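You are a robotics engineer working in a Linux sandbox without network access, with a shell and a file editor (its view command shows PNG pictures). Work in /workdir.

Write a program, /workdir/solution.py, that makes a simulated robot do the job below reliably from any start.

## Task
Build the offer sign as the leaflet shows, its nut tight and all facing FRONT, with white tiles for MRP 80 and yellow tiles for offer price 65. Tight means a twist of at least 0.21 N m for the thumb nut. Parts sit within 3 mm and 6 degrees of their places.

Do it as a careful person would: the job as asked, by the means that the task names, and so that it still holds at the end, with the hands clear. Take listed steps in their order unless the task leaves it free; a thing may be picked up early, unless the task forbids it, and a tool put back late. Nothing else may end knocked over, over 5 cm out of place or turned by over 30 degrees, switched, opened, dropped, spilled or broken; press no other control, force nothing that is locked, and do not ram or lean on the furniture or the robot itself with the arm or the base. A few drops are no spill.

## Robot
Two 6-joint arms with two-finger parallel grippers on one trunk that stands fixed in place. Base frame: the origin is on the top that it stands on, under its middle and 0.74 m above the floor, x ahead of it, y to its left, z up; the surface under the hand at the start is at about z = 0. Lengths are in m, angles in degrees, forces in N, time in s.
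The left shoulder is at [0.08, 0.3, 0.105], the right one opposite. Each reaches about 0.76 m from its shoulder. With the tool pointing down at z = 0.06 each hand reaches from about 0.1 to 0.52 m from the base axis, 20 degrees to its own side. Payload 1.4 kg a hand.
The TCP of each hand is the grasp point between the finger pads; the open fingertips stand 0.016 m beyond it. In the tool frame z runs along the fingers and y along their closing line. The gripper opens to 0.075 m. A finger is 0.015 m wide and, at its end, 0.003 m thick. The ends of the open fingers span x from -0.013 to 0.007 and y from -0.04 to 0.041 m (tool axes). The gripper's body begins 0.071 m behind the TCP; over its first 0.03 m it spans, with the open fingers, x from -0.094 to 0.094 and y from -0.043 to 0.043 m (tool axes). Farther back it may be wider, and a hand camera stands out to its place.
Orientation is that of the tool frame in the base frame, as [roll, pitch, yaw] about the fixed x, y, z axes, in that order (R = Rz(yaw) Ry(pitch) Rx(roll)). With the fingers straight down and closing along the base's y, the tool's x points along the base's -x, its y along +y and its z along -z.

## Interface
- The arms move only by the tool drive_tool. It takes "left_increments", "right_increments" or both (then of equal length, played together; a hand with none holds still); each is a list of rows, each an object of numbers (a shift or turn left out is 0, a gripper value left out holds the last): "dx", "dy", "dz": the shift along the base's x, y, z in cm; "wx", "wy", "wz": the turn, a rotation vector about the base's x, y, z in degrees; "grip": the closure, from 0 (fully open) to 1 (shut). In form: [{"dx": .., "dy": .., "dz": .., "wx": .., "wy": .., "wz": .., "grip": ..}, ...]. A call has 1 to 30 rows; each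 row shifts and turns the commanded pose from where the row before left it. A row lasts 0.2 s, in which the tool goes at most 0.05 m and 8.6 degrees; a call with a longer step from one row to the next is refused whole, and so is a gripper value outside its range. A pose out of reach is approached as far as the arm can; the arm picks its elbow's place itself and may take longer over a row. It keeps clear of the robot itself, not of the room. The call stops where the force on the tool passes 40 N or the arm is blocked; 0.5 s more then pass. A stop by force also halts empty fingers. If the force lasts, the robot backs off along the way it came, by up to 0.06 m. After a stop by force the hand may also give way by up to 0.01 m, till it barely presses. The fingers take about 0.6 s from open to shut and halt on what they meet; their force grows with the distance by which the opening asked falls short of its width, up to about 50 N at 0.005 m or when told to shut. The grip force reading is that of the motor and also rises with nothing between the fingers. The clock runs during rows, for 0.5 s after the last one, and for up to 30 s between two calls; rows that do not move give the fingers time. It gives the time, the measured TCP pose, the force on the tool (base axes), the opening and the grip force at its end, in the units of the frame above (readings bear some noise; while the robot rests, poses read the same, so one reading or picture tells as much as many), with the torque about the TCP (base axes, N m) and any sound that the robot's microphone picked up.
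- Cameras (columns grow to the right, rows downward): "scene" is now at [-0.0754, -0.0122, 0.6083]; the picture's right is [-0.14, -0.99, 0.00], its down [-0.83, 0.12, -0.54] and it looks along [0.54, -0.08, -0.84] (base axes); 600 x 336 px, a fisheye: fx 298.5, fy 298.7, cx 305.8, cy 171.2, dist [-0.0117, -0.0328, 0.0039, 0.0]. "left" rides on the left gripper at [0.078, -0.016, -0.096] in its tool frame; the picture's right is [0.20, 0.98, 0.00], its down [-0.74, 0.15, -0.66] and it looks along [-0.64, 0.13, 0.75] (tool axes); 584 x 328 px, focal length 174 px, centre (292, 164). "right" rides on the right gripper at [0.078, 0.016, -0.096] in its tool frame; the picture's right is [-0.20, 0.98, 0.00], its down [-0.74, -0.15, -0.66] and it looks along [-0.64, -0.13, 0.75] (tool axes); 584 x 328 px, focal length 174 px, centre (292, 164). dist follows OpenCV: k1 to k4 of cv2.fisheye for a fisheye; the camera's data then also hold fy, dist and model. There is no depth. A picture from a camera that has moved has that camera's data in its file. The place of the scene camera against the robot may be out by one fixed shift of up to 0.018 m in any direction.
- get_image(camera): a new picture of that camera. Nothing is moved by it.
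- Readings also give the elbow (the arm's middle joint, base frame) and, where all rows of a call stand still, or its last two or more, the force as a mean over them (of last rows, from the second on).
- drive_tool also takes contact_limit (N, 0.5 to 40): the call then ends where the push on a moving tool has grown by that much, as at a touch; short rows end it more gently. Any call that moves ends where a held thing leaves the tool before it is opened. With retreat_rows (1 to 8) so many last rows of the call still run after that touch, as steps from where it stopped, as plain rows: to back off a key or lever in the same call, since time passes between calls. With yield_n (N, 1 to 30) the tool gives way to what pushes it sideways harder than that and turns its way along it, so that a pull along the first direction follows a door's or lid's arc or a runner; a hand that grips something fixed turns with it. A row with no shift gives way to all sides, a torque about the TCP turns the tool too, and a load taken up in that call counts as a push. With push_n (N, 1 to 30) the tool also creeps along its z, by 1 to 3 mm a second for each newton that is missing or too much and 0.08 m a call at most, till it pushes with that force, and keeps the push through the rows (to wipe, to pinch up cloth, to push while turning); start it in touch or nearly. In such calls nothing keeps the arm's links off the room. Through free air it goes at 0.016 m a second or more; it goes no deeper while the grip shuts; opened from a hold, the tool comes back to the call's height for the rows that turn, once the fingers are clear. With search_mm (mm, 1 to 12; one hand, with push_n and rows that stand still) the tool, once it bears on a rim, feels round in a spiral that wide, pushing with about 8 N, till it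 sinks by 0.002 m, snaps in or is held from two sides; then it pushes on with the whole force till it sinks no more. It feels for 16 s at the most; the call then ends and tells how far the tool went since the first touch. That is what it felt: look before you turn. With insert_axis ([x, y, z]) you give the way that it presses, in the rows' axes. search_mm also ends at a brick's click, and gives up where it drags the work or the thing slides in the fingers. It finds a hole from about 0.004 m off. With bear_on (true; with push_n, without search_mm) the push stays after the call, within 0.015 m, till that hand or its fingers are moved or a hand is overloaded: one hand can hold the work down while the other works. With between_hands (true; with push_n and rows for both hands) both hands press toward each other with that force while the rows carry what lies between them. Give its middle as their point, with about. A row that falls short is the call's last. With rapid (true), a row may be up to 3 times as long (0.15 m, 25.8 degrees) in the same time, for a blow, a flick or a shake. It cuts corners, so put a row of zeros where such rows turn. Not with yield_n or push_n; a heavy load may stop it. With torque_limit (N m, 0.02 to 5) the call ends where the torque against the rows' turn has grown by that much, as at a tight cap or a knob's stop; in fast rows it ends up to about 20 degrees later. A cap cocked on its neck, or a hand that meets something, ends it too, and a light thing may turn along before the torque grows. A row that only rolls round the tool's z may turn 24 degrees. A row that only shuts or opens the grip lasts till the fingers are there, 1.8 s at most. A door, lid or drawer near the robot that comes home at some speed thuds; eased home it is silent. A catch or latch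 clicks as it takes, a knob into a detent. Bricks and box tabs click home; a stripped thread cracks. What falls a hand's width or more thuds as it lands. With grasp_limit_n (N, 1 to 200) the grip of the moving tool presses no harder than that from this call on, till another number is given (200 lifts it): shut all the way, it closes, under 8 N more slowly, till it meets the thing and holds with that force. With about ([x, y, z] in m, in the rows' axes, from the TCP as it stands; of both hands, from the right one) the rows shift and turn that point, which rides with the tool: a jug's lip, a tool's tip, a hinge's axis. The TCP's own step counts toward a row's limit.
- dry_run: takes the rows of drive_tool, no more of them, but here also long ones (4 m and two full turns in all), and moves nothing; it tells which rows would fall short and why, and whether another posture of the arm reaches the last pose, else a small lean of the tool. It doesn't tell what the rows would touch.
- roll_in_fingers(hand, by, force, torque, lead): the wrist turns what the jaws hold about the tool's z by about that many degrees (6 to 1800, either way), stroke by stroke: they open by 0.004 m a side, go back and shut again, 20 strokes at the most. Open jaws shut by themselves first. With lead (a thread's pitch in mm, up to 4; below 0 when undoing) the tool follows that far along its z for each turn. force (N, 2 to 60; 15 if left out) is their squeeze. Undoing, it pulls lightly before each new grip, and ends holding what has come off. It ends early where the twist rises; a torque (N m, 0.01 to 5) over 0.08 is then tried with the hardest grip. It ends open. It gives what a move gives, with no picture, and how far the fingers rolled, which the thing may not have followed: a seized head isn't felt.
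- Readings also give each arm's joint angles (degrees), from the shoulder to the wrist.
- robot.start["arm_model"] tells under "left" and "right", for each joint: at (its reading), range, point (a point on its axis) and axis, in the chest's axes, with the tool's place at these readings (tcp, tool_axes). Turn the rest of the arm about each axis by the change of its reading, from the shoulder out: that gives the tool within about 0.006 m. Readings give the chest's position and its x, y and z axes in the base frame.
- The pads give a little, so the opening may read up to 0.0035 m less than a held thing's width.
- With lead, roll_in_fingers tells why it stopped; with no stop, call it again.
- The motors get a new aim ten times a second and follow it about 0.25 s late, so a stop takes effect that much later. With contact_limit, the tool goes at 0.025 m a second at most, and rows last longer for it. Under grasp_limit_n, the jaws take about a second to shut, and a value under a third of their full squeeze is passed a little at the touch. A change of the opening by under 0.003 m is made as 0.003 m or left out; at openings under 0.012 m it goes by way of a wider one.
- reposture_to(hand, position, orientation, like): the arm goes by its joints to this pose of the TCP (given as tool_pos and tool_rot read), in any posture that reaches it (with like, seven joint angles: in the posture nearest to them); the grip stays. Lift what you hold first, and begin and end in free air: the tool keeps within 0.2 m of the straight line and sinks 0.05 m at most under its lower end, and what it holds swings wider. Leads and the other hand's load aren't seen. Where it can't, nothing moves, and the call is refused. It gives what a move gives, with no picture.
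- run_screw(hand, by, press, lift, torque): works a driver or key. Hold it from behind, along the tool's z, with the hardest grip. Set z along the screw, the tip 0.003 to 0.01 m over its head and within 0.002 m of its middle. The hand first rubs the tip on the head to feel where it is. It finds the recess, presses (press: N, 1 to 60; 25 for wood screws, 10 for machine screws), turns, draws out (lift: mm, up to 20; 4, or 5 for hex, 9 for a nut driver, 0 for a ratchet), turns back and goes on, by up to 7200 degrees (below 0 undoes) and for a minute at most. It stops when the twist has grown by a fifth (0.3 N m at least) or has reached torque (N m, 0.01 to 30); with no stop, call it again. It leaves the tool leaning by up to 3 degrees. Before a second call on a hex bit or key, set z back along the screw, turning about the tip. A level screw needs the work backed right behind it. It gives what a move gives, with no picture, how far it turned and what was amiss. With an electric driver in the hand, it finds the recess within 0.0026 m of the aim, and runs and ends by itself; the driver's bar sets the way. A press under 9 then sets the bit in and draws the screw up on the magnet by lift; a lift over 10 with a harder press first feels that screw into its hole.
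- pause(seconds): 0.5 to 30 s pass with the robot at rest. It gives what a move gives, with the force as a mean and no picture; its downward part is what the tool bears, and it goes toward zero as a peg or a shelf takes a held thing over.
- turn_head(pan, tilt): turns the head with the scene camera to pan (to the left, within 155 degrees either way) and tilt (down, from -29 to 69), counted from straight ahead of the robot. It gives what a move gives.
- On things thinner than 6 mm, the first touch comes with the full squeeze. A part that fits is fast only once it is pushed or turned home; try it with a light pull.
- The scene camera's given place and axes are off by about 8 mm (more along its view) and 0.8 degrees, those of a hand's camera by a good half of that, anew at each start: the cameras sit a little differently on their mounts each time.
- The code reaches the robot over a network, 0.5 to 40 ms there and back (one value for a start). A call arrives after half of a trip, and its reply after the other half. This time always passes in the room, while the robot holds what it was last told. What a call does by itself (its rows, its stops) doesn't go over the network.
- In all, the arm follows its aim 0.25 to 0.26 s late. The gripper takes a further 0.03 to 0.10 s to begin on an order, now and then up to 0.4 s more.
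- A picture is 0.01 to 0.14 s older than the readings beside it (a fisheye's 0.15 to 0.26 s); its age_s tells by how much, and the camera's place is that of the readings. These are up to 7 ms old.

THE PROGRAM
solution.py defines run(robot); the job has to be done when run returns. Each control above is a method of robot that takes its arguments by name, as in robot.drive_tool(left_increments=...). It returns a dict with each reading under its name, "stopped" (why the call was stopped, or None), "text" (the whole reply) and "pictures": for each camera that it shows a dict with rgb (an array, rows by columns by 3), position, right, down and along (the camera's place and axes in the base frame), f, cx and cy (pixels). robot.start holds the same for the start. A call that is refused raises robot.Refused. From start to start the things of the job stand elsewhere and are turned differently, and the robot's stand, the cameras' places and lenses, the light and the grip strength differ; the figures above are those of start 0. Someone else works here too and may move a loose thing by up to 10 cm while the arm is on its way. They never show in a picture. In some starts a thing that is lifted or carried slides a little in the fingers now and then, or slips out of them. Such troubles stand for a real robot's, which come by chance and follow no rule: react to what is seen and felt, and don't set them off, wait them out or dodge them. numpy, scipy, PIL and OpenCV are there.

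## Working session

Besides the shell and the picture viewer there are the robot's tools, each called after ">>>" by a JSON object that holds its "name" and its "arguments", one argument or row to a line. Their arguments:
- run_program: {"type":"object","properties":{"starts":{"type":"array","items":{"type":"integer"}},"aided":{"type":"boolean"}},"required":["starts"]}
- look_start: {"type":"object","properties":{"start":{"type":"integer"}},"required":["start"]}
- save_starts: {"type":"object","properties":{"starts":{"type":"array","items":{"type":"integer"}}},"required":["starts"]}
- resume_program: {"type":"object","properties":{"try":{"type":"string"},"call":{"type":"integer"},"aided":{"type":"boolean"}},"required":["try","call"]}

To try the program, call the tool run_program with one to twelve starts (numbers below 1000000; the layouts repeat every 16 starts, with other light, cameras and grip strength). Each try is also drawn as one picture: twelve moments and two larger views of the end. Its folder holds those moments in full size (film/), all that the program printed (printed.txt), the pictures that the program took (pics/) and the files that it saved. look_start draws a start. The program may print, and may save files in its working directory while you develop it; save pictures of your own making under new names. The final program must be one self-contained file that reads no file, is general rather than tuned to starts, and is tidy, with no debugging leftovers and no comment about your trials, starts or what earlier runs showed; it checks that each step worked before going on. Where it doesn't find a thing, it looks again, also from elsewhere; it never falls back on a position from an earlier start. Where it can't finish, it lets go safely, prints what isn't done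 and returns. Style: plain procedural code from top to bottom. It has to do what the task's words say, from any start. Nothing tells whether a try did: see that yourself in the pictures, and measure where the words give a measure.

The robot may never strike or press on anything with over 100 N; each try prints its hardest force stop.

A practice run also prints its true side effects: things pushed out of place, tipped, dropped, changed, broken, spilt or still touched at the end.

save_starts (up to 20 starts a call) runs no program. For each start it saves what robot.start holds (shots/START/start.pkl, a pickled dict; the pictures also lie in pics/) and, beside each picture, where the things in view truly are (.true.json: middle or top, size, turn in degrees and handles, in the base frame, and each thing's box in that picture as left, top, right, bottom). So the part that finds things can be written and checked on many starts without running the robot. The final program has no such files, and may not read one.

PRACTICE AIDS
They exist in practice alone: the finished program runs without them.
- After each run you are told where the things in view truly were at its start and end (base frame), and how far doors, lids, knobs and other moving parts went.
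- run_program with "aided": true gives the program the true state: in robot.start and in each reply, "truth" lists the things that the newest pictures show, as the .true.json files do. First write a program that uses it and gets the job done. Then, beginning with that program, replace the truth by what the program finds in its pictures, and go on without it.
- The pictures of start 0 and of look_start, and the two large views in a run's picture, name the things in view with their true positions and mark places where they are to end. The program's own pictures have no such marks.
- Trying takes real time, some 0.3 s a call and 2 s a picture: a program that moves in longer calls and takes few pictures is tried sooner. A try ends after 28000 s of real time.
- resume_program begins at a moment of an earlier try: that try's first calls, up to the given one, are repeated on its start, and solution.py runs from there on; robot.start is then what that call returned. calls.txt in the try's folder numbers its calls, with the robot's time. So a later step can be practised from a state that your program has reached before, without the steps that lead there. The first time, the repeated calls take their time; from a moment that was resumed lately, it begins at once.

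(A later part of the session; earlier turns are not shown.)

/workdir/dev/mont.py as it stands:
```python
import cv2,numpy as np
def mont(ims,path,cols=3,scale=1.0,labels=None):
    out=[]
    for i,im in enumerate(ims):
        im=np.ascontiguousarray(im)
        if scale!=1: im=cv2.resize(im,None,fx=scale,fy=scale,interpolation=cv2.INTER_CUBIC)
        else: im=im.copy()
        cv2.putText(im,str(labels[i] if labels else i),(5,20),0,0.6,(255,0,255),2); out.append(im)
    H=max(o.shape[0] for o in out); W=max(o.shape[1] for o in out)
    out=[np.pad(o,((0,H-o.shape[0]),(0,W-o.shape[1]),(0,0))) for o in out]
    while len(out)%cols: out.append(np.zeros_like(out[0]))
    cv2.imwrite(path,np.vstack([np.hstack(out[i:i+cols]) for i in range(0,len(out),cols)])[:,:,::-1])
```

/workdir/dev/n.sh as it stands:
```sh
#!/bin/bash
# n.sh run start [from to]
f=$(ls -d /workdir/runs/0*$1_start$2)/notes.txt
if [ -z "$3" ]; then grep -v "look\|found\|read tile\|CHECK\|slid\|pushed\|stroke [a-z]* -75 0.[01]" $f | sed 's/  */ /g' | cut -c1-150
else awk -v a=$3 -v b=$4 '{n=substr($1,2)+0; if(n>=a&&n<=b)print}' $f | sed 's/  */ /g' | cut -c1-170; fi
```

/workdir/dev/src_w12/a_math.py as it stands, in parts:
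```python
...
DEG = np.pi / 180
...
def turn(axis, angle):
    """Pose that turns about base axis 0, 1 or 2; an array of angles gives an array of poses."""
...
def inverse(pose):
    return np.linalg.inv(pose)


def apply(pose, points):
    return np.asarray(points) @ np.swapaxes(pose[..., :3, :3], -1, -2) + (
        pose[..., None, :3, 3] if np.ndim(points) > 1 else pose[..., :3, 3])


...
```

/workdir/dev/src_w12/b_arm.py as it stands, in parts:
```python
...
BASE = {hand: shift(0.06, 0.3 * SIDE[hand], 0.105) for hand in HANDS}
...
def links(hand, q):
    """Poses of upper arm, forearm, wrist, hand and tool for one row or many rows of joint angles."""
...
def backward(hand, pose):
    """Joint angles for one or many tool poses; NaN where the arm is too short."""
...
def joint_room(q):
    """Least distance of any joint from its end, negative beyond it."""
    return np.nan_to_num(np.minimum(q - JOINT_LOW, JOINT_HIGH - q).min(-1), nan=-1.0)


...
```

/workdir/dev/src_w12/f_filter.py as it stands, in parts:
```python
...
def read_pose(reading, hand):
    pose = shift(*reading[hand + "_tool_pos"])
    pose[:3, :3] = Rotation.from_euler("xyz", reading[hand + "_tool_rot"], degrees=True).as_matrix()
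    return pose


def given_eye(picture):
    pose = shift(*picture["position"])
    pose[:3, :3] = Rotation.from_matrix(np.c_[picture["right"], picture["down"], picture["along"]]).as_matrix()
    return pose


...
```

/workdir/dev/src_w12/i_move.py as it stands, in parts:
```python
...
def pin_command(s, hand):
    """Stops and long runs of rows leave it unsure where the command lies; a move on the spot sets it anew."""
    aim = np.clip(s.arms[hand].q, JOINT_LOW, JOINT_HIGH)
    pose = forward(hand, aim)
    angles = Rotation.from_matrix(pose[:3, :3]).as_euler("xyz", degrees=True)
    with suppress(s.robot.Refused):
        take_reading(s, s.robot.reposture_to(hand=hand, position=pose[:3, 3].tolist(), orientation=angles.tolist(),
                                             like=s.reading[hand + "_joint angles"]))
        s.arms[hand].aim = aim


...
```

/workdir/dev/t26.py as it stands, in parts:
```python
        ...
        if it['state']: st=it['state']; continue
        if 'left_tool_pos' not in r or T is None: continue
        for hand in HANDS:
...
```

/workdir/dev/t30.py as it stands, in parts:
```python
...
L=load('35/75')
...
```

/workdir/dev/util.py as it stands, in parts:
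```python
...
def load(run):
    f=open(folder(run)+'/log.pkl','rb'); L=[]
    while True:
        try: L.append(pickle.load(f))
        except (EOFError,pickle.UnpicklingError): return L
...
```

>>> {"name": "run_program", "arguments": {
  "starts": [1004,1011,100,101,102,103,108,99],
  "aided": true
}}

```text
start 1004: the program ran to its end; ended at 1189 s after 756 calls; force stops 0; side effects: none; picture: runs/039_start1004/film.png
truly, at the start (base frame, m): sign foot middle [0.21, 0.082, 0.068], turned 142.0 degrees; sign column middle [0.265, -0.113, 0.035], turned -36.0 degrees; price rail middle [0.464, -0.178, 0.017], turned 110.0 degrees; zero tile middle [0.29, -0.19, 0.037], turned -90.0 degrees; eight tile middle [0.29, -0.29, 0.037], turned -90.0 degrees; five tile middle [0.36, -0.19, 0.037], turned -90.0 degrees; six tile middle [0.36, -0.24, 0.037], turned -90.0 degrees; header board middle [0.385, 0.222, 0.071], turned 0.0 degrees; thumb nut middle [0.367, 0.073, 0.008], turned -118.0 degrees; seven tile middle [0.36, -0.29, 0.037], turned -90.0 degrees; three tile middle [0.29, -0.24, 0.037], turned -90.0 degrees; rose soap carton middle [0.421, 0.46, 0.043], turned -93.0 degrees; moth ball carton middle [0.343, 0.46, 0.037], turned -89.0 degrees; flush block carton middle [0.499, 0.46, 0.035], turned -88.0 degrees; air freshener carton middle [0.265, 0.46, 0.039], turned -86.0 degrees; rose soap carton middle [0.421, 0.555, 0.043], turned -88.0 degrees
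truly, at the end (base frame, m): sign foot middle [0.162, -0.031, 0.068], turned -56.0 degrees; sign column middle [0.162, -0.03, 0.051], turned -23.0 degrees; price rail middle [0.162, -0.032, 0.103], turned -56.0 degrees; zero tile middle [0.132, 0.012, 0.135], turned -56.0 degrees; eight tile middle [0.109, 0.046, 0.135], turned -56.0 degrees; five tile middle [0.214, -0.109, 0.135], turned -56.0 degrees; six tile middle [0.191, -0.075, 0.135], turned -56.0 degrees; header board middle [0.162, -0.032, 0.169], turned -56.0 degrees; thumb nut middle [0.162, -0.031, 0.128], turned 158.0 degrees; moth ball carton middle [0.343, 0.46, 0.037], turned -89.0 degrees; air freshener carton middle [0.265, 0.46, 0.039], turned -86.0 degrees; rose soap carton middle [0.421, 0.46, 0.043], turned -93.0 degrees; moth ball carton middle [0.343, 0.555, 0.037], turned -93.0 degrees; air freshener carton middle [0.265, 0.555, 0.039], turned -89.0 degrees; rose soap carton middle [0.421, 0.555, 0.043], turned -88.0 degrees; oats carton middle [0.395, -0.575, 0.02], turned -87.0 degrees
truly, parts that move: brown carton left top flap turns from 90 (shut) to 0 (open) degrees: 0 at the start, 0 to 0 on the way, 0 at the end; brown carton left wall turns from 90 (shut) to 0 (open) degrees: 2 at the start, 2 to 2 on the way, 2 at the end
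The nut is tight: the wrist reads 0.62 N m.
The sign is built.

start 1011: the program ran to its end; ended at 1027 s after 618 calls; force stops 0; side effects: none; picture: runs/039_start1011/film.png
truly, at the start (base frame, m): sign foot middle [0.165, -0.127, 0.068], turned -155.0 degrees; sign column middle [0.211, 0.199, 0.035], turned -171.0 degrees; price rail middle [0.363, -0.17, 0.017], turned -60.0 degrees; zero tile middle [0.19, -0.29, 0.037], turned -90.0 degrees; five tile middle [0.26, -0.29, 0.037], turned -90.0 degrees; six tile middle [0.26, -0.34, 0.037], turned -90.0 degrees; header board middle [0.285, 0.125, 0.071], turned 0.0 degrees; thumb nut middle [0.204, 0.059, 0.008], turned 94.0 degrees; flush block carton middle [0.399, 0.36, 0.035], turned -88.0 degrees; rose soap carton middle [0.321, 0.36, 0.043], turned -93.0 degrees; flush block carton middle [0.399, 0.455, 0.035], turned -92.0 degrees; moth ball carton middle [0.243, 0.36, 0.037], turned -89.0 degrees; seven tile middle [0.26, -0.39, 0.037], turned -90.0 degrees; rose soap carton middle [0.321, 0.455, 0.043], turned -88.0 degrees; leaflet middle [0.569, -0.156, 0.133], turned -89.0 degrees; three tile middle [0.19, -0.34, 0.037], turned -90.0 degrees
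truly, at the end (base frame, m): sign foot middle [0.14, -0.094, 0.068], turned -122.0 degrees; sign column middle [0.14, -0.095, 0.051], turned -159.0 degrees; price rail middle [0.14, -0.094, 0.103], turned -122.0 degrees; zero tile middle [0.168, -0.049, 0.135], turned -122.0 degrees; eight tile middle [0.189, -0.013, 0.135], turned -122.0 degrees; five tile middle [0.09, -0.173, 0.135], turned -122.0 degrees; six tile middle [0.112, -0.137, 0.135], turned -122.0 degrees; header board middle [0.14, -0.093, 0.169], turned -122.0 degrees; thumb nut middle [0.14, -0.094, 0.128], turned -101.0 degrees; rose soap carton middle [0.321, 0.455, 0.043], turned -88.0 degrees; flush block carton middle [0.399, 0.455, 0.035], turned -92.0 degrees; rose soap carton middle [0.321, 0.36, 0.043], turned -93.0 degrees; moth ball carton middle [0.243, 0.455, 0.037], turned -93.0 degrees; flush block carton middle [0.399, 0.36, 0.035], turned -88.0 degrees; seven tile middle [0.26, -0.39, 0.037], turned -90.0 degrees; moth ball carton middle [0.243, 0.36, 0.037], turned -89.0 degrees
The nut is tight: the wrist reads 0.57 N m.
The sign is built.

start 100: the program ran to its end; ended at 1317 s after 890 calls; force stops 0; side effects: none; picture: runs/039_start100/film.png
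truly, at the start (base frame, m): sign foot middle [0.25, -0.135, 0.068], turned 134.0 degrees; sign column middle [0.51, 0.203, 0.035], turned -158.0 degrees; price rail middle [0.474, -0.071, 0.017], turned 72.0 degrees; zero tile middle [0.29, -0.29, 0.037], turned -90.0 degrees; eight tile middle [0.29, -0.39, 0.037], turned -90.0 degrees; five tile middle [0.36, -0.29, 0.037], turned -90.0 degrees; six tile middle [0.36, -0.34, 0.037], turned -90.0 degrees; header board middle [0.385, 0.125, 0.071], turned 0.0 degrees; thumb nut middle [0.323, 0.01, 0.008], turned 81.0 degrees; rose soap carton middle [0.421, 0.36, 0.043], turned -93.0 degrees; moth ball carton middle [0.343, 0.36, 0.037], turned -89.0 degrees; seven tile middle [0.36, -0.39, 0.037], turned -90.0 degrees; three tile middle [0.29, -0.34, 0.037], turned -90.0 degrees; flush block carton middle [0.499, 0.36, 0.035], turned -88.0 degrees; air freshener carton middle [0.265, 0.36, 0.039], turned -86.0 degrees; rose soap carton middle [0.421, 0.455, 0.043], turned -88.0 degrees
truly, at the end (base frame, m): sign foot middle [0.279, -0.106, 0.068], turned -90.0 degrees; sign column middle [0.279, -0.106, 0.051], turned 149.0 degrees; price rail middle [0.279, -0.106, 0.103], turned -90.0 degrees; zero tile middle [0.279, -0.053, 0.135], turned -90.0 degrees; eight tile middle [0.279, -0.012, 0.135], turned -90.0 degrees; five tile middle [0.279, -0.199, 0.135], turned -90.0 degrees; six tile middle [0.279, -0.157, 0.135], turned -90.0 degrees; header board middle [0.28, -0.105, 0.169], turned -90.0 degrees; thumb nut middle [0.279, -0.106, 0.128], turned -106.0 degrees; moth ball carton middle [0.343, 0.455, 0.037], turned -93.0 degrees; air freshener carton middle [0.265, 0.455, 0.039], turned -89.0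 degrees; rose soap carton middle [0.421, 0.455, 0.043], turned -88.0 degrees; moth ball carton middle [0.343, 0.36, 0.037], turned -89.0 degrees; seven tile middle [0.36, -0.39, 0.037], turned -90.0 degrees; air freshener carton middle [0.265, 0.36, 0.039], turned -86.0 degrees; rose soap carton middle [0.421, 0.36, 0.043], turned -93.0 degrees
The nut is tight: the wrist reads 0.56 N m.
Setback: the header doesn't sit right
The sign is built.

start 101: the program ran to its end; ended at 1319 s after 874 calls; force stops 0; side effects: none; picture: runs/039_start101/film.png
truly, at the start (base frame, m): sign foot middle [0.349, -0.065, 0.068], turned 176.0 degrees; sign column middle [0.349, 0.051, 0.035], turned 30.0 degrees; price rail middle [0.142, -0.099, 0.017], turned 107.0 degrees; zero tile middle [0.24, -0.19, 0.037], turned -90.0 degrees; eight tile middle [0.24, -0.29, 0.037], turned -90.0 degrees; five tile middle [0.31, -0.19, 0.037], turned -90.0 degrees; six tile middle [0.31, -0.24, 0.037], turned -90.0 degrees; header board middle [0.335, 0.222, 0.071], turned 0.0 degrees; thumb nut middle [0.244, 0.073, 0.008], turned 46.0 degrees; seven tile middle [0.31, -0.29, 0.037], turned -90.0 degrees; three tile middle [0.24, -0.24, 0.037], turned -90.0 degrees; rose soap carton middle [0.371, 0.46, 0.043], turned -93.0 degrees; flush block carton middle [0.449, 0.46, 0.035], turned -88.0 degrees; moth ball carton middle [0.293, 0.46, 0.037], turned -89.0 degrees; air freshener carton middle [0.215, 0.46, 0.039], turned -86.0 degrees; rose soap carton middle [0.371, 0.555, 0.043], turned -88.0 degrees
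truly, at the end (base frame, m): sign foot middle [0.203, 0.041, 0.068], turned -50.0 degrees; sign column middle [0.204, 0.041, 0.051], turned -156.0 degrees; price rail middle [0.203, 0.041, 0.103], turned -50.0 degrees; zero tile middle [0.169, 0.081, 0.135], turned -50.0 degrees; eight tile middle [0.142, 0.113, 0.135], turned -50.0 degrees; five tile middle [0.263, -0.031, 0.135], turned -50.0 degrees; six tile middle [0.237, 0.001, 0.135], turned -50.0 degrees; header board middle [0.203, 0.04, 0.169], turned -50.0 degrees; thumb nut middle [0.203, 0.041, 0.128], turned 14.0 degrees; rose soap carton middle [0.371, 0.46, 0.043], turned -93.0 degrees; moth ball carton middle [0.293, 0.46, 0.037], turned -89.0 degrees; rose soap carton middle [0.371, 0.555, 0.043], turned -88.0 degrees; moth ball carton middle [0.293, 0.555, 0.037], turned -93.0 degrees; air freshener carton middle [0.215, 0.46, 0.039], turned -86.0 degrees; flush block carton middle [0.449, 0.46, 0.035], turned -88.0 degrees; oats carton middle [0.345, -0.575, 0.02], turned -87.0 degrees
truly, parts that move: brown carton left top flap turns from 90 (shut) to 0 (open) degrees: 0 at the start, 0 to 0 on the way, 0 at the end
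Setback: something has been moved
The nut is tight: the wrist reads 0.52 N m.
The sign is built.

start 102: the program ran to its end; ended at 1318 s after 855 calls; force stops 0; side effects: none; picture: runs/039_start102/film.png
truly, at the start (base frame, m): sign foot middle [0.286, 0.032, 0.068], turned -171.0 degrees; sign column middle [0.382, 0.36, 0.035], turned 127.0 degrees; price rail middle [0.283, -0.069, 0.017], turned -180.0 degrees; zero tile middle [0.19, -0.14, 0.037], turned -90.0 degrees; eight tile middle [0.19, -0.24, 0.037], turned -90.0 degrees; five tile middle [0.26, -0.14, 0.037], turned -90.0 degrees; six tile middle [0.26, -0.19, 0.037], turned -90.0 degrees; header board middle [0.285, 0.278, 0.071], turned 0.0 degrees; thumb nut middle [0.232, 0.19, 0.008], turned -90.0 degrees; seven tile middle [0.26, -0.24, 0.037], turned -90.0 degrees; flush block carton middle [0.399, 0.51, 0.035], turned -88.0 degrees; rose soap carton middle [0.321, 0.51, 0.043], turned -93.0 degrees; three tile middle [0.19, -0.19, 0.037], turned -90.0 degrees; oats carton middle [0.295, -0.525, 0.02], turned -87.0 degrees; moth ball carton middle [0.243, 0.51, 0.037], turned -89.0 degrees; salt carton middle [0.195, -0.525, 0.018], turned -94.0 degrees
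truly, at the end (base frame, m): sign foot middle [0.168, 0.036, 0.068], turned -55.0 degrees; sign column middle [0.169, 0.036, 0.051], turned 72.0 degrees; price rail middle [0.168, 0.037, 0.103], turned -55.0 degrees; zero tile middle [0.137, 0.079, 0.135], turned -55.0 degrees; eight tile middle [0.114, 0.114, 0.135], turned -55.0 degrees; five tile middle [0.223, -0.04, 0.135], turned -55.0 degrees; six tile middle [0.198, -0.005, 0.135], turned -55.0 degrees; header board middle [0.168, 0.037, 0.169], turned -55.0 degrees; thumb nut middle [0.168, 0.036, 0.128], turned -151.0 degrees; rose soap carton middle [0.321, 0.51, 0.043], turned -93.0 degrees; flush block carton middle [0.399, 0.51, 0.035], turned -88.0 degrees; moth ball carton middle [0.243, 0.51, 0.037], turned -89.0 degrees; oats carton middle [0.295, -0.525, 0.02], turned -87.0 degrees; rose soap carton middle [0.321, 0.605, 0.043], turned -88.0 degrees; flush block carton middle [0.399, 0.605, 0.035], turned -92.0 degrees; salt carton middle [0.195, -0.525, 0.018], turned -94.0 degrees
truly, parts that move: brown carton left top flap turns from 90 (shut) to 0 (open) degrees: 0 at the start, 0 to 0 on the way, 0 at the end; brown carton left wall turns from 90 (shut) to 0 (open) degrees: 2 at the start, 2 to 2 on the way, 2 at the end
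The nut is tight: the wrist reads 0.52 N m.
The sign is built.

start 103: the program ran to its end; ended at 1164 s after 731 calls; force stops 0; side effects: none; picture: runs/039_start103/film.png
truly, at the start (base frame, m): sign foot middle [0.166, 0.052, 0.068], turned 90.0 degrees; sign column middle [0.382, -0.04, 0.035], turned -171.0 degrees; price rail middle [0.438, 0.038, 0.017], turned 92.0 degrees; zero tile middle [0.19, -0.14, 0.037], turned -90.0 degrees; eight tile middle [0.19, -0.24, 0.037], turned -90.0 degrees; five tile middle [0.26, -0.14, 0.037], turned -90.0 degrees; six tile middle [0.26, -0.19, 0.037], turned -90.0 degrees; header board middle [0.285, 0.278, 0.071], turned 0.0 degrees; thumb nut middle [0.287, 0.078, 0.008], turned -7.0 degrees; seven tile middle [0.26, -0.24, 0.037], turned -90.0 degrees; flush block carton middle [0.399, 0.51, 0.035], turned -88.0 degrees; rose soap carton middle [0.321, 0.51, 0.043], turned -93.0 degrees; three tile middle [0.19, -0.19, 0.037], turned -90.0 degrees; oats carton middle [0.295, -0.525, 0.02], turned -87.0 degrees; moth ball carton middle [0.243, 0.51, 0.037], turned -89.0 degrees; leaflet middle [0.571, -0.059, 0.133], turned -90.0 degrees
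truly, at the end (base frame, m): sign foot middle [0.192, 0.036, 0.068], turned -25.0 degrees; sign column middle [0.193, 0.035, 0.051], turned 165.0 degrees; price rail middle [0.192, 0.036, 0.103], turned -25.0 degrees; zero tile middle [0.145, 0.058, 0.135], turned -25.0 degrees; eight tile middle [0.106, 0.076, 0.135], turned -25.0 degrees; five tile middle [0.276, -0.003, 0.135], turned -25.0 degrees; six tile middle [0.239, 0.014, 0.135], turned -25.0 degrees; header board middle [0.192, 0.036, 0.169], turned -25.0 degrees; thumb nut middle [0.192, 0.036, 0.128], turned -101.0 degrees; rose soap carton middle [0.321, 0.51, 0.043], turned -93.0 degrees; flush block carton middle [0.399, 0.51, 0.035], turned -88.0 degrees; moth ball carton middle [0.243, 0.51, 0.037], turned -89.0 degrees; oats carton middle [0.295, -0.525, 0.02], turned -87.0 degrees; rose soap carton middle [0.321, 0.605, 0.043], turned -88.0 degrees; flush block carton middle [0.399, 0.605, 0.035], turned -92.0 degrees; salt carton middle [0.195, -0.525, 0.018], turned -94.0 degrees
truly, parts that move: brown carton left top flap turns from 90 (shut) to 0 (open) degrees: 0 at the start, 0 to 0 on the way, 0 at the end; brown carton left wall turns from 90 (shut) to 0 (open) degrees: 2 at the start, 2 to 2 on the way, 2 at the end
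The nut is tight: the wrist reads 0.65 N m.
The sign is built.

start 108: the program ran to its end; ended at 1259 s after 776 calls; force stops 0; side effects: none; picture: runs/039_start108/film.png
truly, at the start (base frame, m): sign foot middle [0.21, 0.082, 0.068], turned 142.0 degrees; sign column middle [0.265, -0.113, 0.035], turned -36.0 degrees; price rail middle [0.464, -0.178, 0.017], turned 110.0 degrees; zero tile middle [0.29, -0.19, 0.037], turned -90.0 degrees; eight tile middle [0.29, -0.29, 0.037], turned -90.0 degrees; five tile middle [0.36, -0.19, 0.037], turned -90.0 degrees; six tile middle [0.36, -0.24, 0.037], turned -90.0 degrees; header board middle [0.385, 0.222, 0.071], turned 0.0 degrees; thumb nut middle [0.367, 0.073, 0.008], turned -118.0 degrees; seven tile middle [0.36, -0.29, 0.037], turned -90.0 degrees; three tile middle [0.29, -0.24, 0.037], turned -90.0 degrees; rose soap carton middle [0.421, 0.46, 0.043], turned -93.0 degrees; moth ball carton middle [0.343, 0.46, 0.037], turned -89.0 degrees; flush block carton middle [0.499, 0.46, 0.035], turned -88.0 degrees; air freshener carton middle [0.265, 0.46, 0.039], turned -86.0 degrees; rose soap carton middle [0.421, 0.555, 0.043], turned -88.0 degrees
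truly, at the end (base frame, m): sign foot middle [0.197, -0.038, 0.068], turned -54.0 degrees; sign column middle [0.197, -0.038, 0.051], turned -22.0 degrees; price rail middle [0.197, -0.038, 0.103], turned -54.0 degrees; zero tile middle [0.165, 0.004, 0.135], turned -54.0 degrees; eight tile middle [0.141, 0.038, 0.135], turned -54.0 degrees; five tile middle [0.252, -0.114, 0.135], turned -54.0 degrees; six tile middle [0.227, -0.08, 0.135], turned -53.0 degrees; header board middle [0.196, -0.038, 0.169], turned -54.0 degrees; thumb nut middle [0.197, -0.038, 0.128], turned 178.0 degrees; moth ball carton middle [0.343, 0.46, 0.037], turned -89.0 degrees; air freshener carton middle [0.265, 0.46, 0.039], turned -86.0 degrees; rose soap carton middle [0.421, 0.46, 0.043], turned -93.0 degrees; moth ball carton middle [0.343, 0.555, 0.037], turned -93.0 degrees; air freshener carton middle [0.265, 0.555, 0.039], turned -89.0 degrees; rose soap carton middle [0.421, 0.555, 0.043], turned -88.0 degrees; salt carton middle [0.295, -0.575, 0.018], turned -94.0 degrees
truly, parts that move: brown carton left top flap turns from 90 (shut) to 0 (open) degrees: 0 at the start, 0 to 0 on the way, 0 at the end; brown carton left wall turns from 90 (shut) to 0 (open) degrees: 2 at the start, 2 to 2 on the way, 2 at the end
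The nut is tight: the wrist reads 0.55 N m.
The sign is built.

start 99: the program ran to its end; ended at 1227 s after 771 calls; force stops 0; side effects: none; picture: runs/039_start99/film.png
truly, at the start (base frame, m): sign foot middle [0.165, -0.127, 0.068], turned -155.0 degrees; sign column middle [0.211, 0.199, 0.035], turned -171.0 degrees; price rail middle [0.363, -0.17, 0.017], turned -60.0 degrees; zero tile middle [0.19, -0.29, 0.037], turned -90.0 degrees; five tile middle [0.26, -0.29, 0.037], turned -90.0 degrees; six tile middle [0.26, -0.34, 0.037], turned -90.0 degrees; header board middle [0.285, 0.125, 0.071], turned 0.0 degrees; thumb nut middle [0.204, 0.059, 0.008], turned 94.0 degrees; flush block carton middle [0.399, 0.36, 0.035], turned -88.0 degrees; rose soap carton middle [0.321, 0.36, 0.043], turned -93.0 degrees; flush block carton middle [0.399, 0.455, 0.035], turned -92.0 degrees; moth ball carton middle [0.243, 0.36, 0.037], turned -89.0 degrees; seven tile middle [0.26, -0.39, 0.037], turned -90.0 degrees; rose soap carton middle [0.321, 0.455, 0.043], turned -88.0 degrees; leaflet middle [0.569, -0.156, 0.133], turned -89.0 degrees; three tile middle [0.19, -0.34, 0.037], turned -90.0 degrees
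truly, at the end (base frame, m): sign foot middle [0.147, -0.101, 0.068], turned 90.0 degrees; sign column middle [0.147, -0.102, 0.051], turned -149.0 degrees; price rail middle [0.148, -0.102, 0.103], turned 90.0 degrees; zero tile middle [0.147, -0.154, 0.135], turned 90.0 degrees; eight tile middle [0.148, -0.195, 0.135], turned 90.0 degrees; five tile middle [0.148, -0.008, 0.135], turned 90.0 degrees; six tile middle [0.147, -0.049, 0.135], turned 91.0 degrees; header board middle [0.147, -0.102, 0.169], turned 90.0 degrees; thumb nut middle [0.147, -0.101, 0.128], turned 156.0 degrees; rose soap carton middle [0.321, 0.455, 0.043], turned -88.0 degrees; flush block carton middle [0.399, 0.455, 0.035], turned -92.0 degrees; rose soap carton middle [0.321, 0.36, 0.043], turned -93.0 degrees; moth ball carton middle [0.243, 0.455, 0.037], turned -93.0 degrees; seven tile middle [0.26, -0.39, 0.037], turned -90.0 degrees; flush block carton middle [0.399, 0.36, 0.035], turned -88.0 degrees; moth ball carton middle [0.243, 0.36, 0.037], turned -89.0 degrees
Setback: the rail slipped out
The nut is tight: the wrist reads 0.54 N m.
The sign is built.
```

```bash
cd /workdir/dev && ./n.sh 39 100 | awk '/PICK header/{p=1} p' | cut -c1-150; python - <<'E'
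import cv2,numpy as np
def m(items):
    ims=[]
    for d,f in items:
        im=cv2.resize(cv2.imread(f'/workdir/runs/038_start{d}/pics/{f}.png'),(584,328)); cv2.putText(im,f'{d} {f}',(5,20),0,0.7,(255,0,255),2); ims.append(im)
    cv2.imwrite('/workdir/v/a.png',np.vstack([np.hstack(ims[k:k+3]) for k in range(0,len(ims),3)]))
m([(1004,'755_right'),(1004,'760_right'),(1004,'767_right'),(1004,'768_left'),(1004,'777_right'),(1004,'863_right'),(1011,'734_right'),(1011,'782_left'),(1011,'783_right'),(1011,'797_right'),(1011,'810_left'),(1011,'843_right')])
E
```

```text
#750 630s PICK header left 1 [-50. 0. 120. 0. -35. 0.]
#760 635s lifted left F=[-4.9 2.9 -5.6] T=[-0.11, -0.01, 0.01] w=7.4
#779 654s lined header [ 0.8 -0.1 -0.3 -0.4 0. -0.1] err [-1.6 -2.8 -0.6 -0.3]
#782 656s lined header [ 0.7 -0.2 -0.4 -0.4 0. 0. ] err [-1.7 -2.7 -0.6 -0.2]
#792 660s lined header [ 0.6 -0.2 -0.4 -0.4 0. 0. ] err [-1.7 -3.6 -0.6 -0.2]
#797 664s lined header [ 0.5 -0.3 -0.3 -0.4 0. 0. ] err [-1.8 -3.5 -0.5 -0.2]
#800 665s dip left [ 0.2 -0. -5. -0.8 0.5 0.1] F=[-1.9 1.6 -0.9] T=[0.09, -0.02, 0.01] w=7.4
#802 667s lower left -14.3 [ 0.7 -0.4 -16.3 -0.5 0.1 -0.1] F=[ 6. -6.1 6.7] T=[0.19, 0.14, -0.03] w=7.4
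#808 671s placed header [ 0.1 -0. 0. -3.2 -0. 0. ] err [-5.3 -2.2 -0.1 -0.2]
#808 671s SETBACK the header doesn't sit right 
#813 675s PICK header left 1 [-50. 0. 108. 0. -42. 0.]
#828 681s lifted left F=[-6.6 5.7 -8.3] T=[-0.06, -0.05, 0.0] w=7.4
#852 696s lined header [-0.6 0.5 0.1 -0.3 0.2 0. ] err [-2. -2.6 -0.2 -0.2]
#858 699s lined header [-0.5 0.6 0.3 -0.4 0.3 0. ] err [-1.9 -2.6 0.1 -0.2]
#870 705s lined header [ 0.1 -0.1 0.9 -0.5 0.1 -0.1] err [-1.6 -3.3 -0.3 -0.3]
#872 706s dip left [-0.2 0.2 -3.9 -0.8 0.6 -0.1] F=[-1.1 0.8 0.4] T=[0.12, 0.03, -0.01] w=7.4
#874 707s lower left -12.8 [ 0.1 -0.6 -14.4 -0.6 0.2 -0.1] F=[ 6.5 -5.1 4.4] T=[0.06, 0.08, -0.1] w=7.4
#875 708s lower left -19 [ 0.2 0. -15.1 0. -0.3 0.1] F=[ 5.9 -4.4 5.2] T=[0.26, 0.08, -0.12] w=7.4
#881 711s placed header [-0. 0. -0.2 -0. 0. 0. ] err [-2.3 -3.3 -0.4 -0.1]
#888 717s final [-0.1 0.3 -0.1 -0. -0.1 -0.7] [-0. -0.2 -7.1 -0. 0.1 0. ] [ 0.4 -0.1 0.1 0.2 -0. -0.1] [-0.2 -0.5 -0. 0.1 -0.2 -0.7] [-0.1 -0.5 -0.5 -
```

View /workdir/v/a.png

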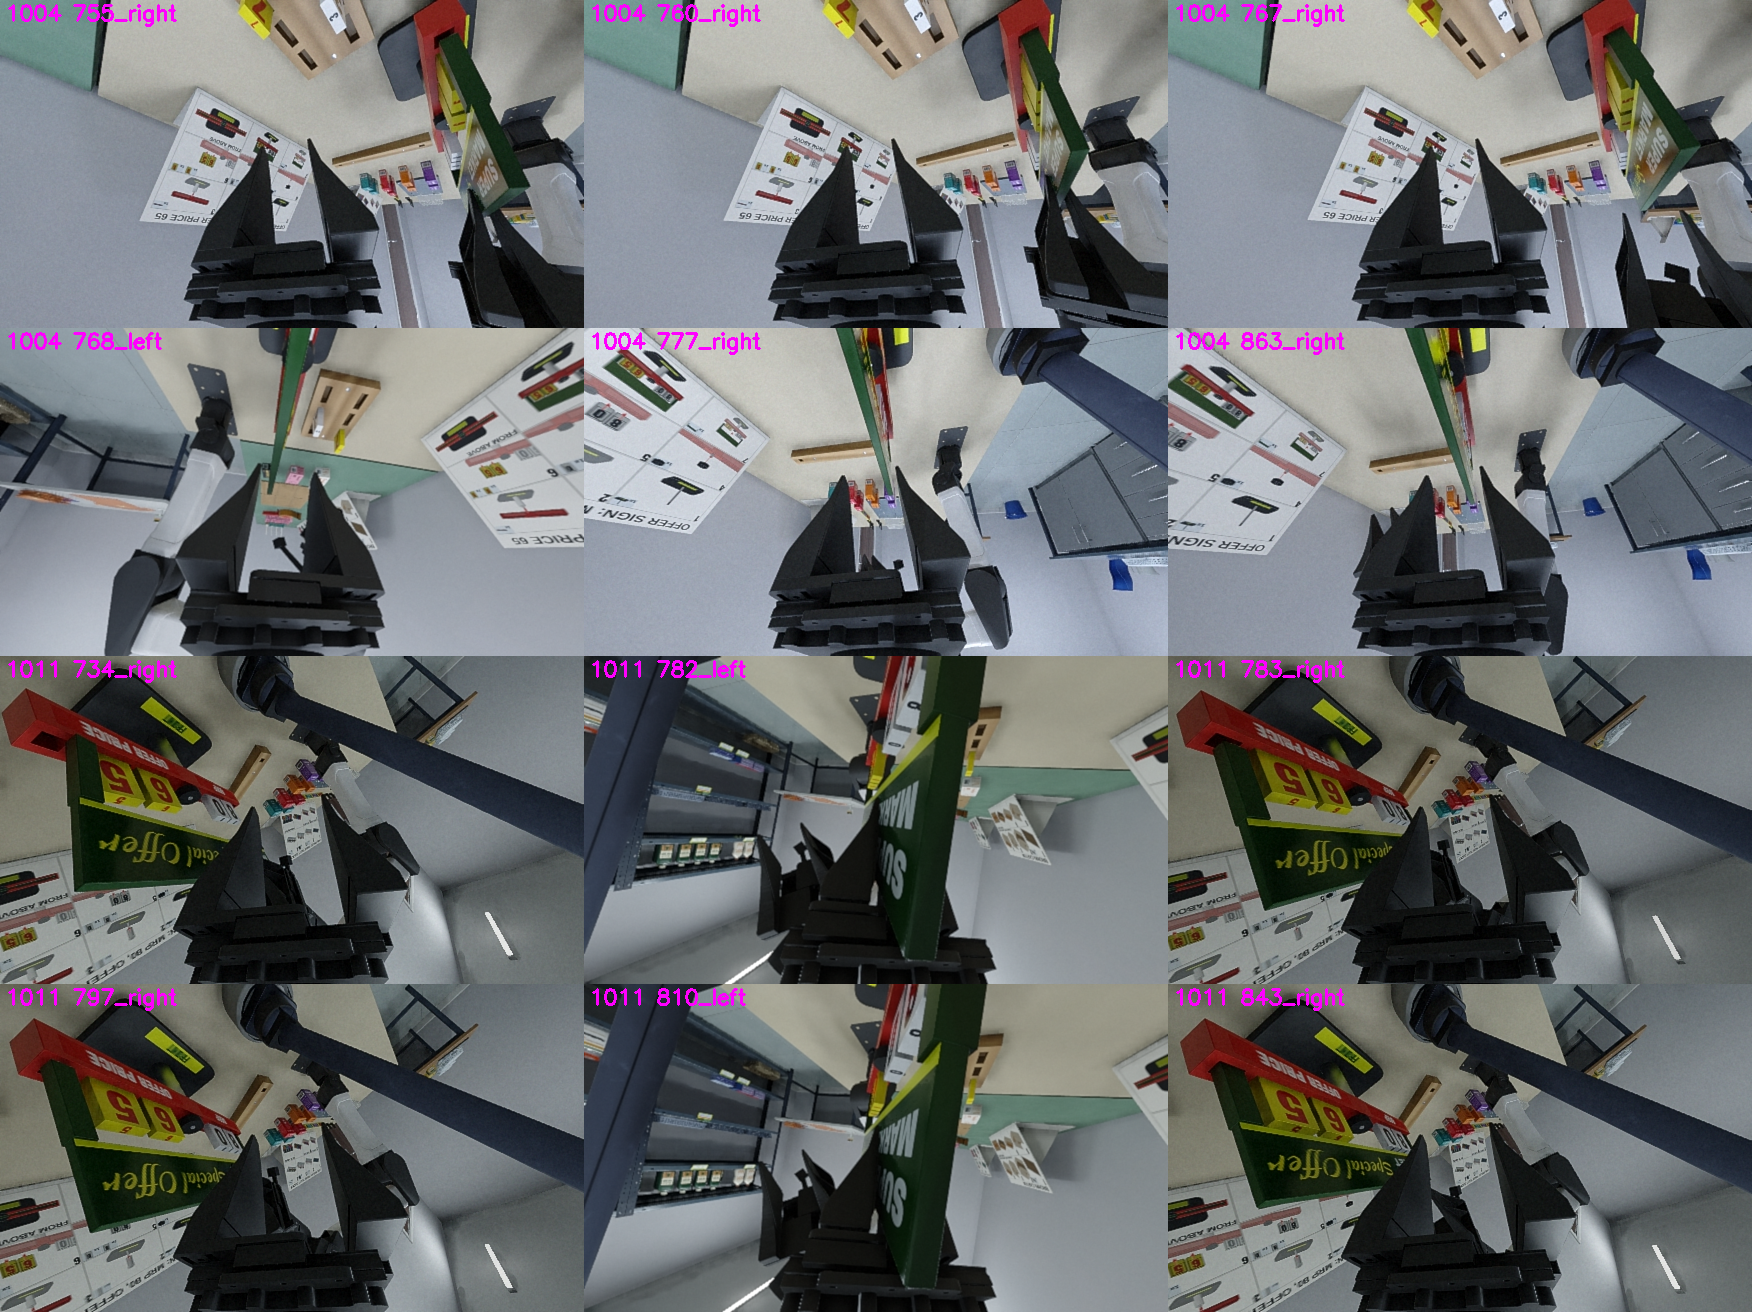

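```bash
cd /workdir/dev && ls ../runs/038_start1011/pics | grep png | tail -42 | head -12 | tr '\n' ' '; python - <<'E'
import cv2,numpy as np,glob
fs=sorted(glob.glob('/workdir/runs/038_start1011/pics/*.png'))[-39:-22]
fs=[f for f in fs if 'scene' not in f][-15:]
ims=[]
for f in fs:
    im=cv2.resize(cv2.imread(f),(584,328)); cv2.putText(im,f.split('/')[-1],(5,20),0,0.7,(255,0,255),2); ims.append(im)
cv2.imwrite('/workdir/v/a.png',np.vstack([np.hstack(ims[k:k+3]) for k in range(0,len(ims),3)]))
E
```

```text
659_right.png 660_left.png 662_left.png 669_left.png 670_right.png 675_scene.png 679_left.png 681_left.png 689_left.png 692_left.png 693_right.png 696_left.png 
```

View /workdir/v/a.png

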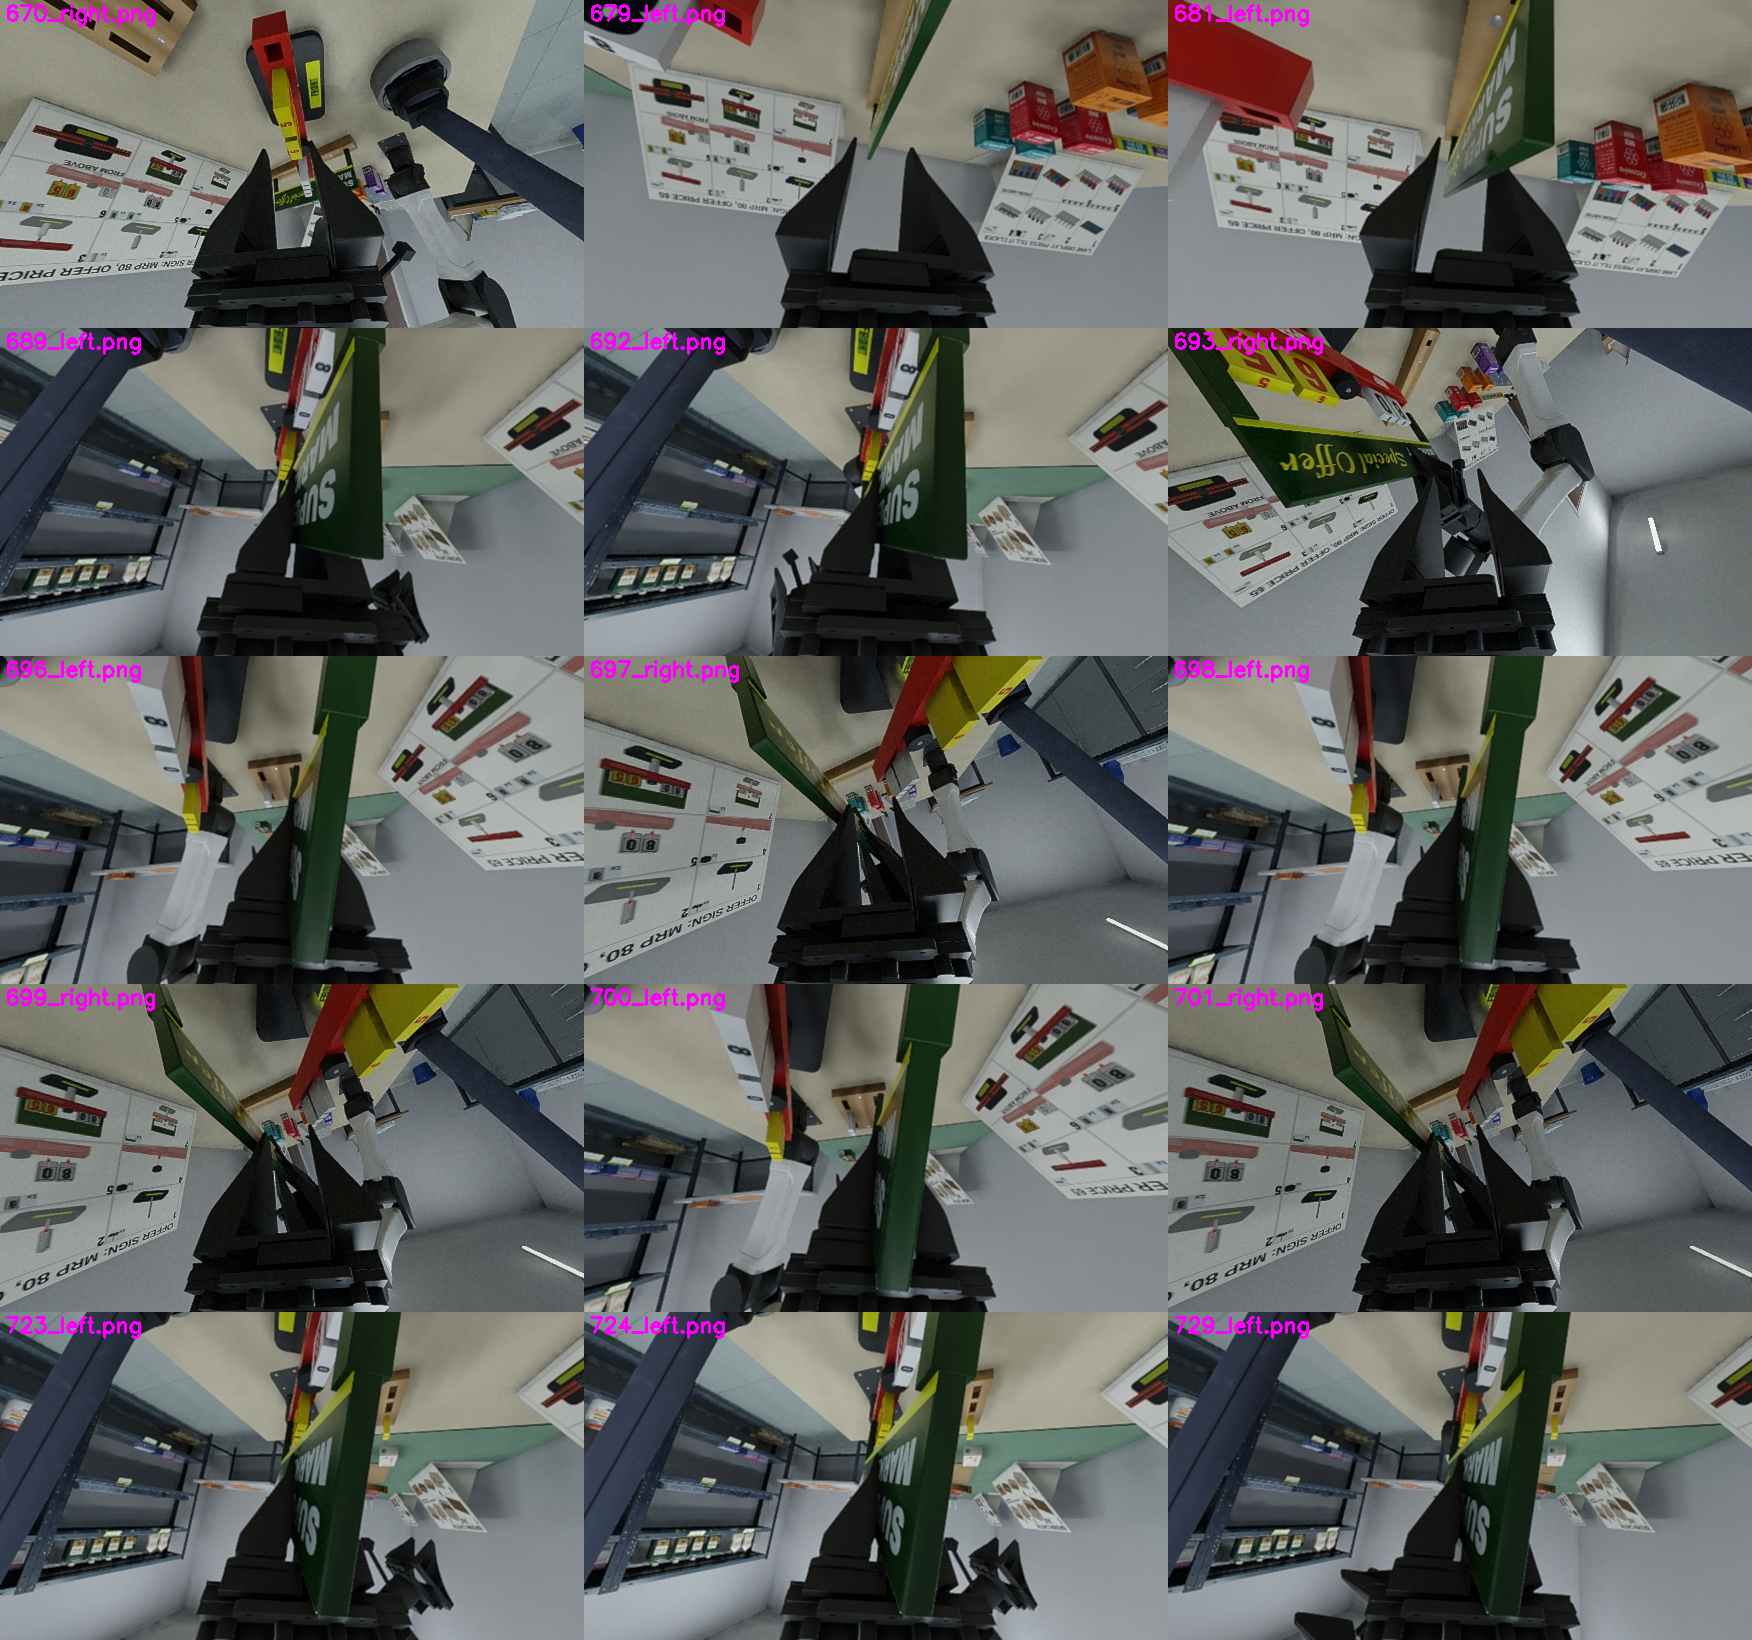

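```bash
cd /workdir/runs/038_start1011 && cat pics/692_left.json | head -c 700; echo; grep -n get_image calls.txt | tail -45 | head -16 | tr '\n' ';'; echo; cd /workdir/dev; cat > t35.py <<'E'
from util import *
import json
d='/workdir/runs/038_start1011/pics/'
for f in ['689_left','692_left','696_left','698_left','700_left','723_left','670_right','693_right','697_right','730_right']:
    j=json.load(open(d+f+'.json')); hand=f.split('_')[1]
    j0=json.load(open(sorted(glob.glob(d+f'*_{hand}.json'))[0]))
    eye=given_eye(j); sg=-1 if hand=='left' else 1
    mount=given_eye(dict(position=[0.078,0.016*sg,-0.096],right=[-0.2*sg,0.98,0],down=[-0.74,-0.15*sg,-0.66],along=[-0.64,-0.13*sg,0.75]))
    T=eye@inverse(mount); print(f,(T[:3,3]*1e3).round(),(backward(hand,T)/DEG).round(1))
E
python t35.py
```

```text
{"position": [0.2321, 0.0603, 0.2686], "right": [0.9359, -0.3328, -0.1159], "down": [0.0134, -0.2949, 0.9554], "along": [-0.3521, -0.8957, -0.2716], "f": 173.6, "cx": 292.0, "cy": 164.0, "age_s": 0.099}
603:603 979.0 s get_image;606:606 981.6 s get_image;607:607 981.9 s get_image;610:610 984.5 s get_image;611:611 984.7 s get_image;613:613 987.0 s get_image;620:620 995.6 s get_image;621:621 996.0 s get_image;626:626 1005.7 s get_image;630:630 1011.3 s get_image;632:632 1014.5 s get_image;640:640 1033.2 s get_image;643:643 1041.9 s get_image;644:644 1042.2 s get_image;647:647 1048.8 s get_image;648:648 1051.1 s get_image;
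689_left [189. -51. 233.] [-62.6  14.3  65.   80.5  27.6  51.4]
692_left [188. -51. 232.] [-62.7  14.3  65.3  80.5  27.7  51.4]
696_left [267. -69. 210.] [-59.6  18.1  66.1  69.   14.   47.7]
698_left [267. -69. 209.] [-59.5  18.2  66.2  69.   14.   47.7]
700_left [267. -69. 209.] [-59.5  18.2  66.2  69.   14.   47.7]
723_left [177. -55. 248.] [-63.5  12.4  65.   79.5  30.4  52. ]
670_right [ 118. -194.  199.] [ 59.1 -35.9 110.8  86.4  -1.4   0.6]
693_right [  68. -142.  306.] [116.2 -45.7  99.8  81.6  40.1  63.7]
697_right [ 226. -189.  209.] [  8.  -14.7 102.3  91.9 -44.  -66.5]
730_right [  22. -106.  373.] [ 71.  -40.   91.5  69.9 -24.1  52.2]
```

```bash
cd /workdir/dev && cat > t36.py <<'E'
from util import *
def outward(hand,q): return apply(turn(2,-q[0])@inverse(BASE[hand])@links(hand,q)[3],np.zeros(3))[0]
print('1011 start', outward('right',np.array([116.2,-45.7,99.8,81.6,40.1,63.7])*DEG))
tot=0
for r in sorted(glob.glob('/workdir/runs/03[69]_start*')):
    r=r.split('/')[-1].replace('_start','/'); L=load(r); last=None; out=[]; s=None
    for i,x in enumerate(L):
        if x['state']: st=x
        if x['name']=='reposture_to' and last is not None:
            h=x['args']['hand']; q=backward(h,read_pose(last,h)); tot+=1
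            nxt=L[i+1]['reply']; far=np.abs(backward(h,read_pose(nxt,h))-q).max()/DEG if h+'_tool_pos' in nxt else 0
            if joint_room(q)<-0.2*DEG or outward(h,q)<0.053: out.append(f"#{x['n']} j{joint_room(q)/DEG:.1f} o{outward(h,q)*1e3:.0f} far{far:.0f}")
        if 'left_tool_pos' in x['reply']: last=x['reply']
    print(r,'|'.join(out),flush=True)
print(tot)
E
python t36.py | cut -c1-260
```

```text
1011 start 0.04601770992918083
036/69 
036/75 
036/82 
036/83 #862 j-0.4 o435 far80
036/84 
036/85 
036/86 
036/88 
036/89 #796 j4.6 o50 far72
036/90 
036/91 
036/92 
039/100 
039/1004 
039/101 
039/1011 
039/102 #624 j-0.2 o320 far93
039/103 
039/108 
039/99 
1759
```

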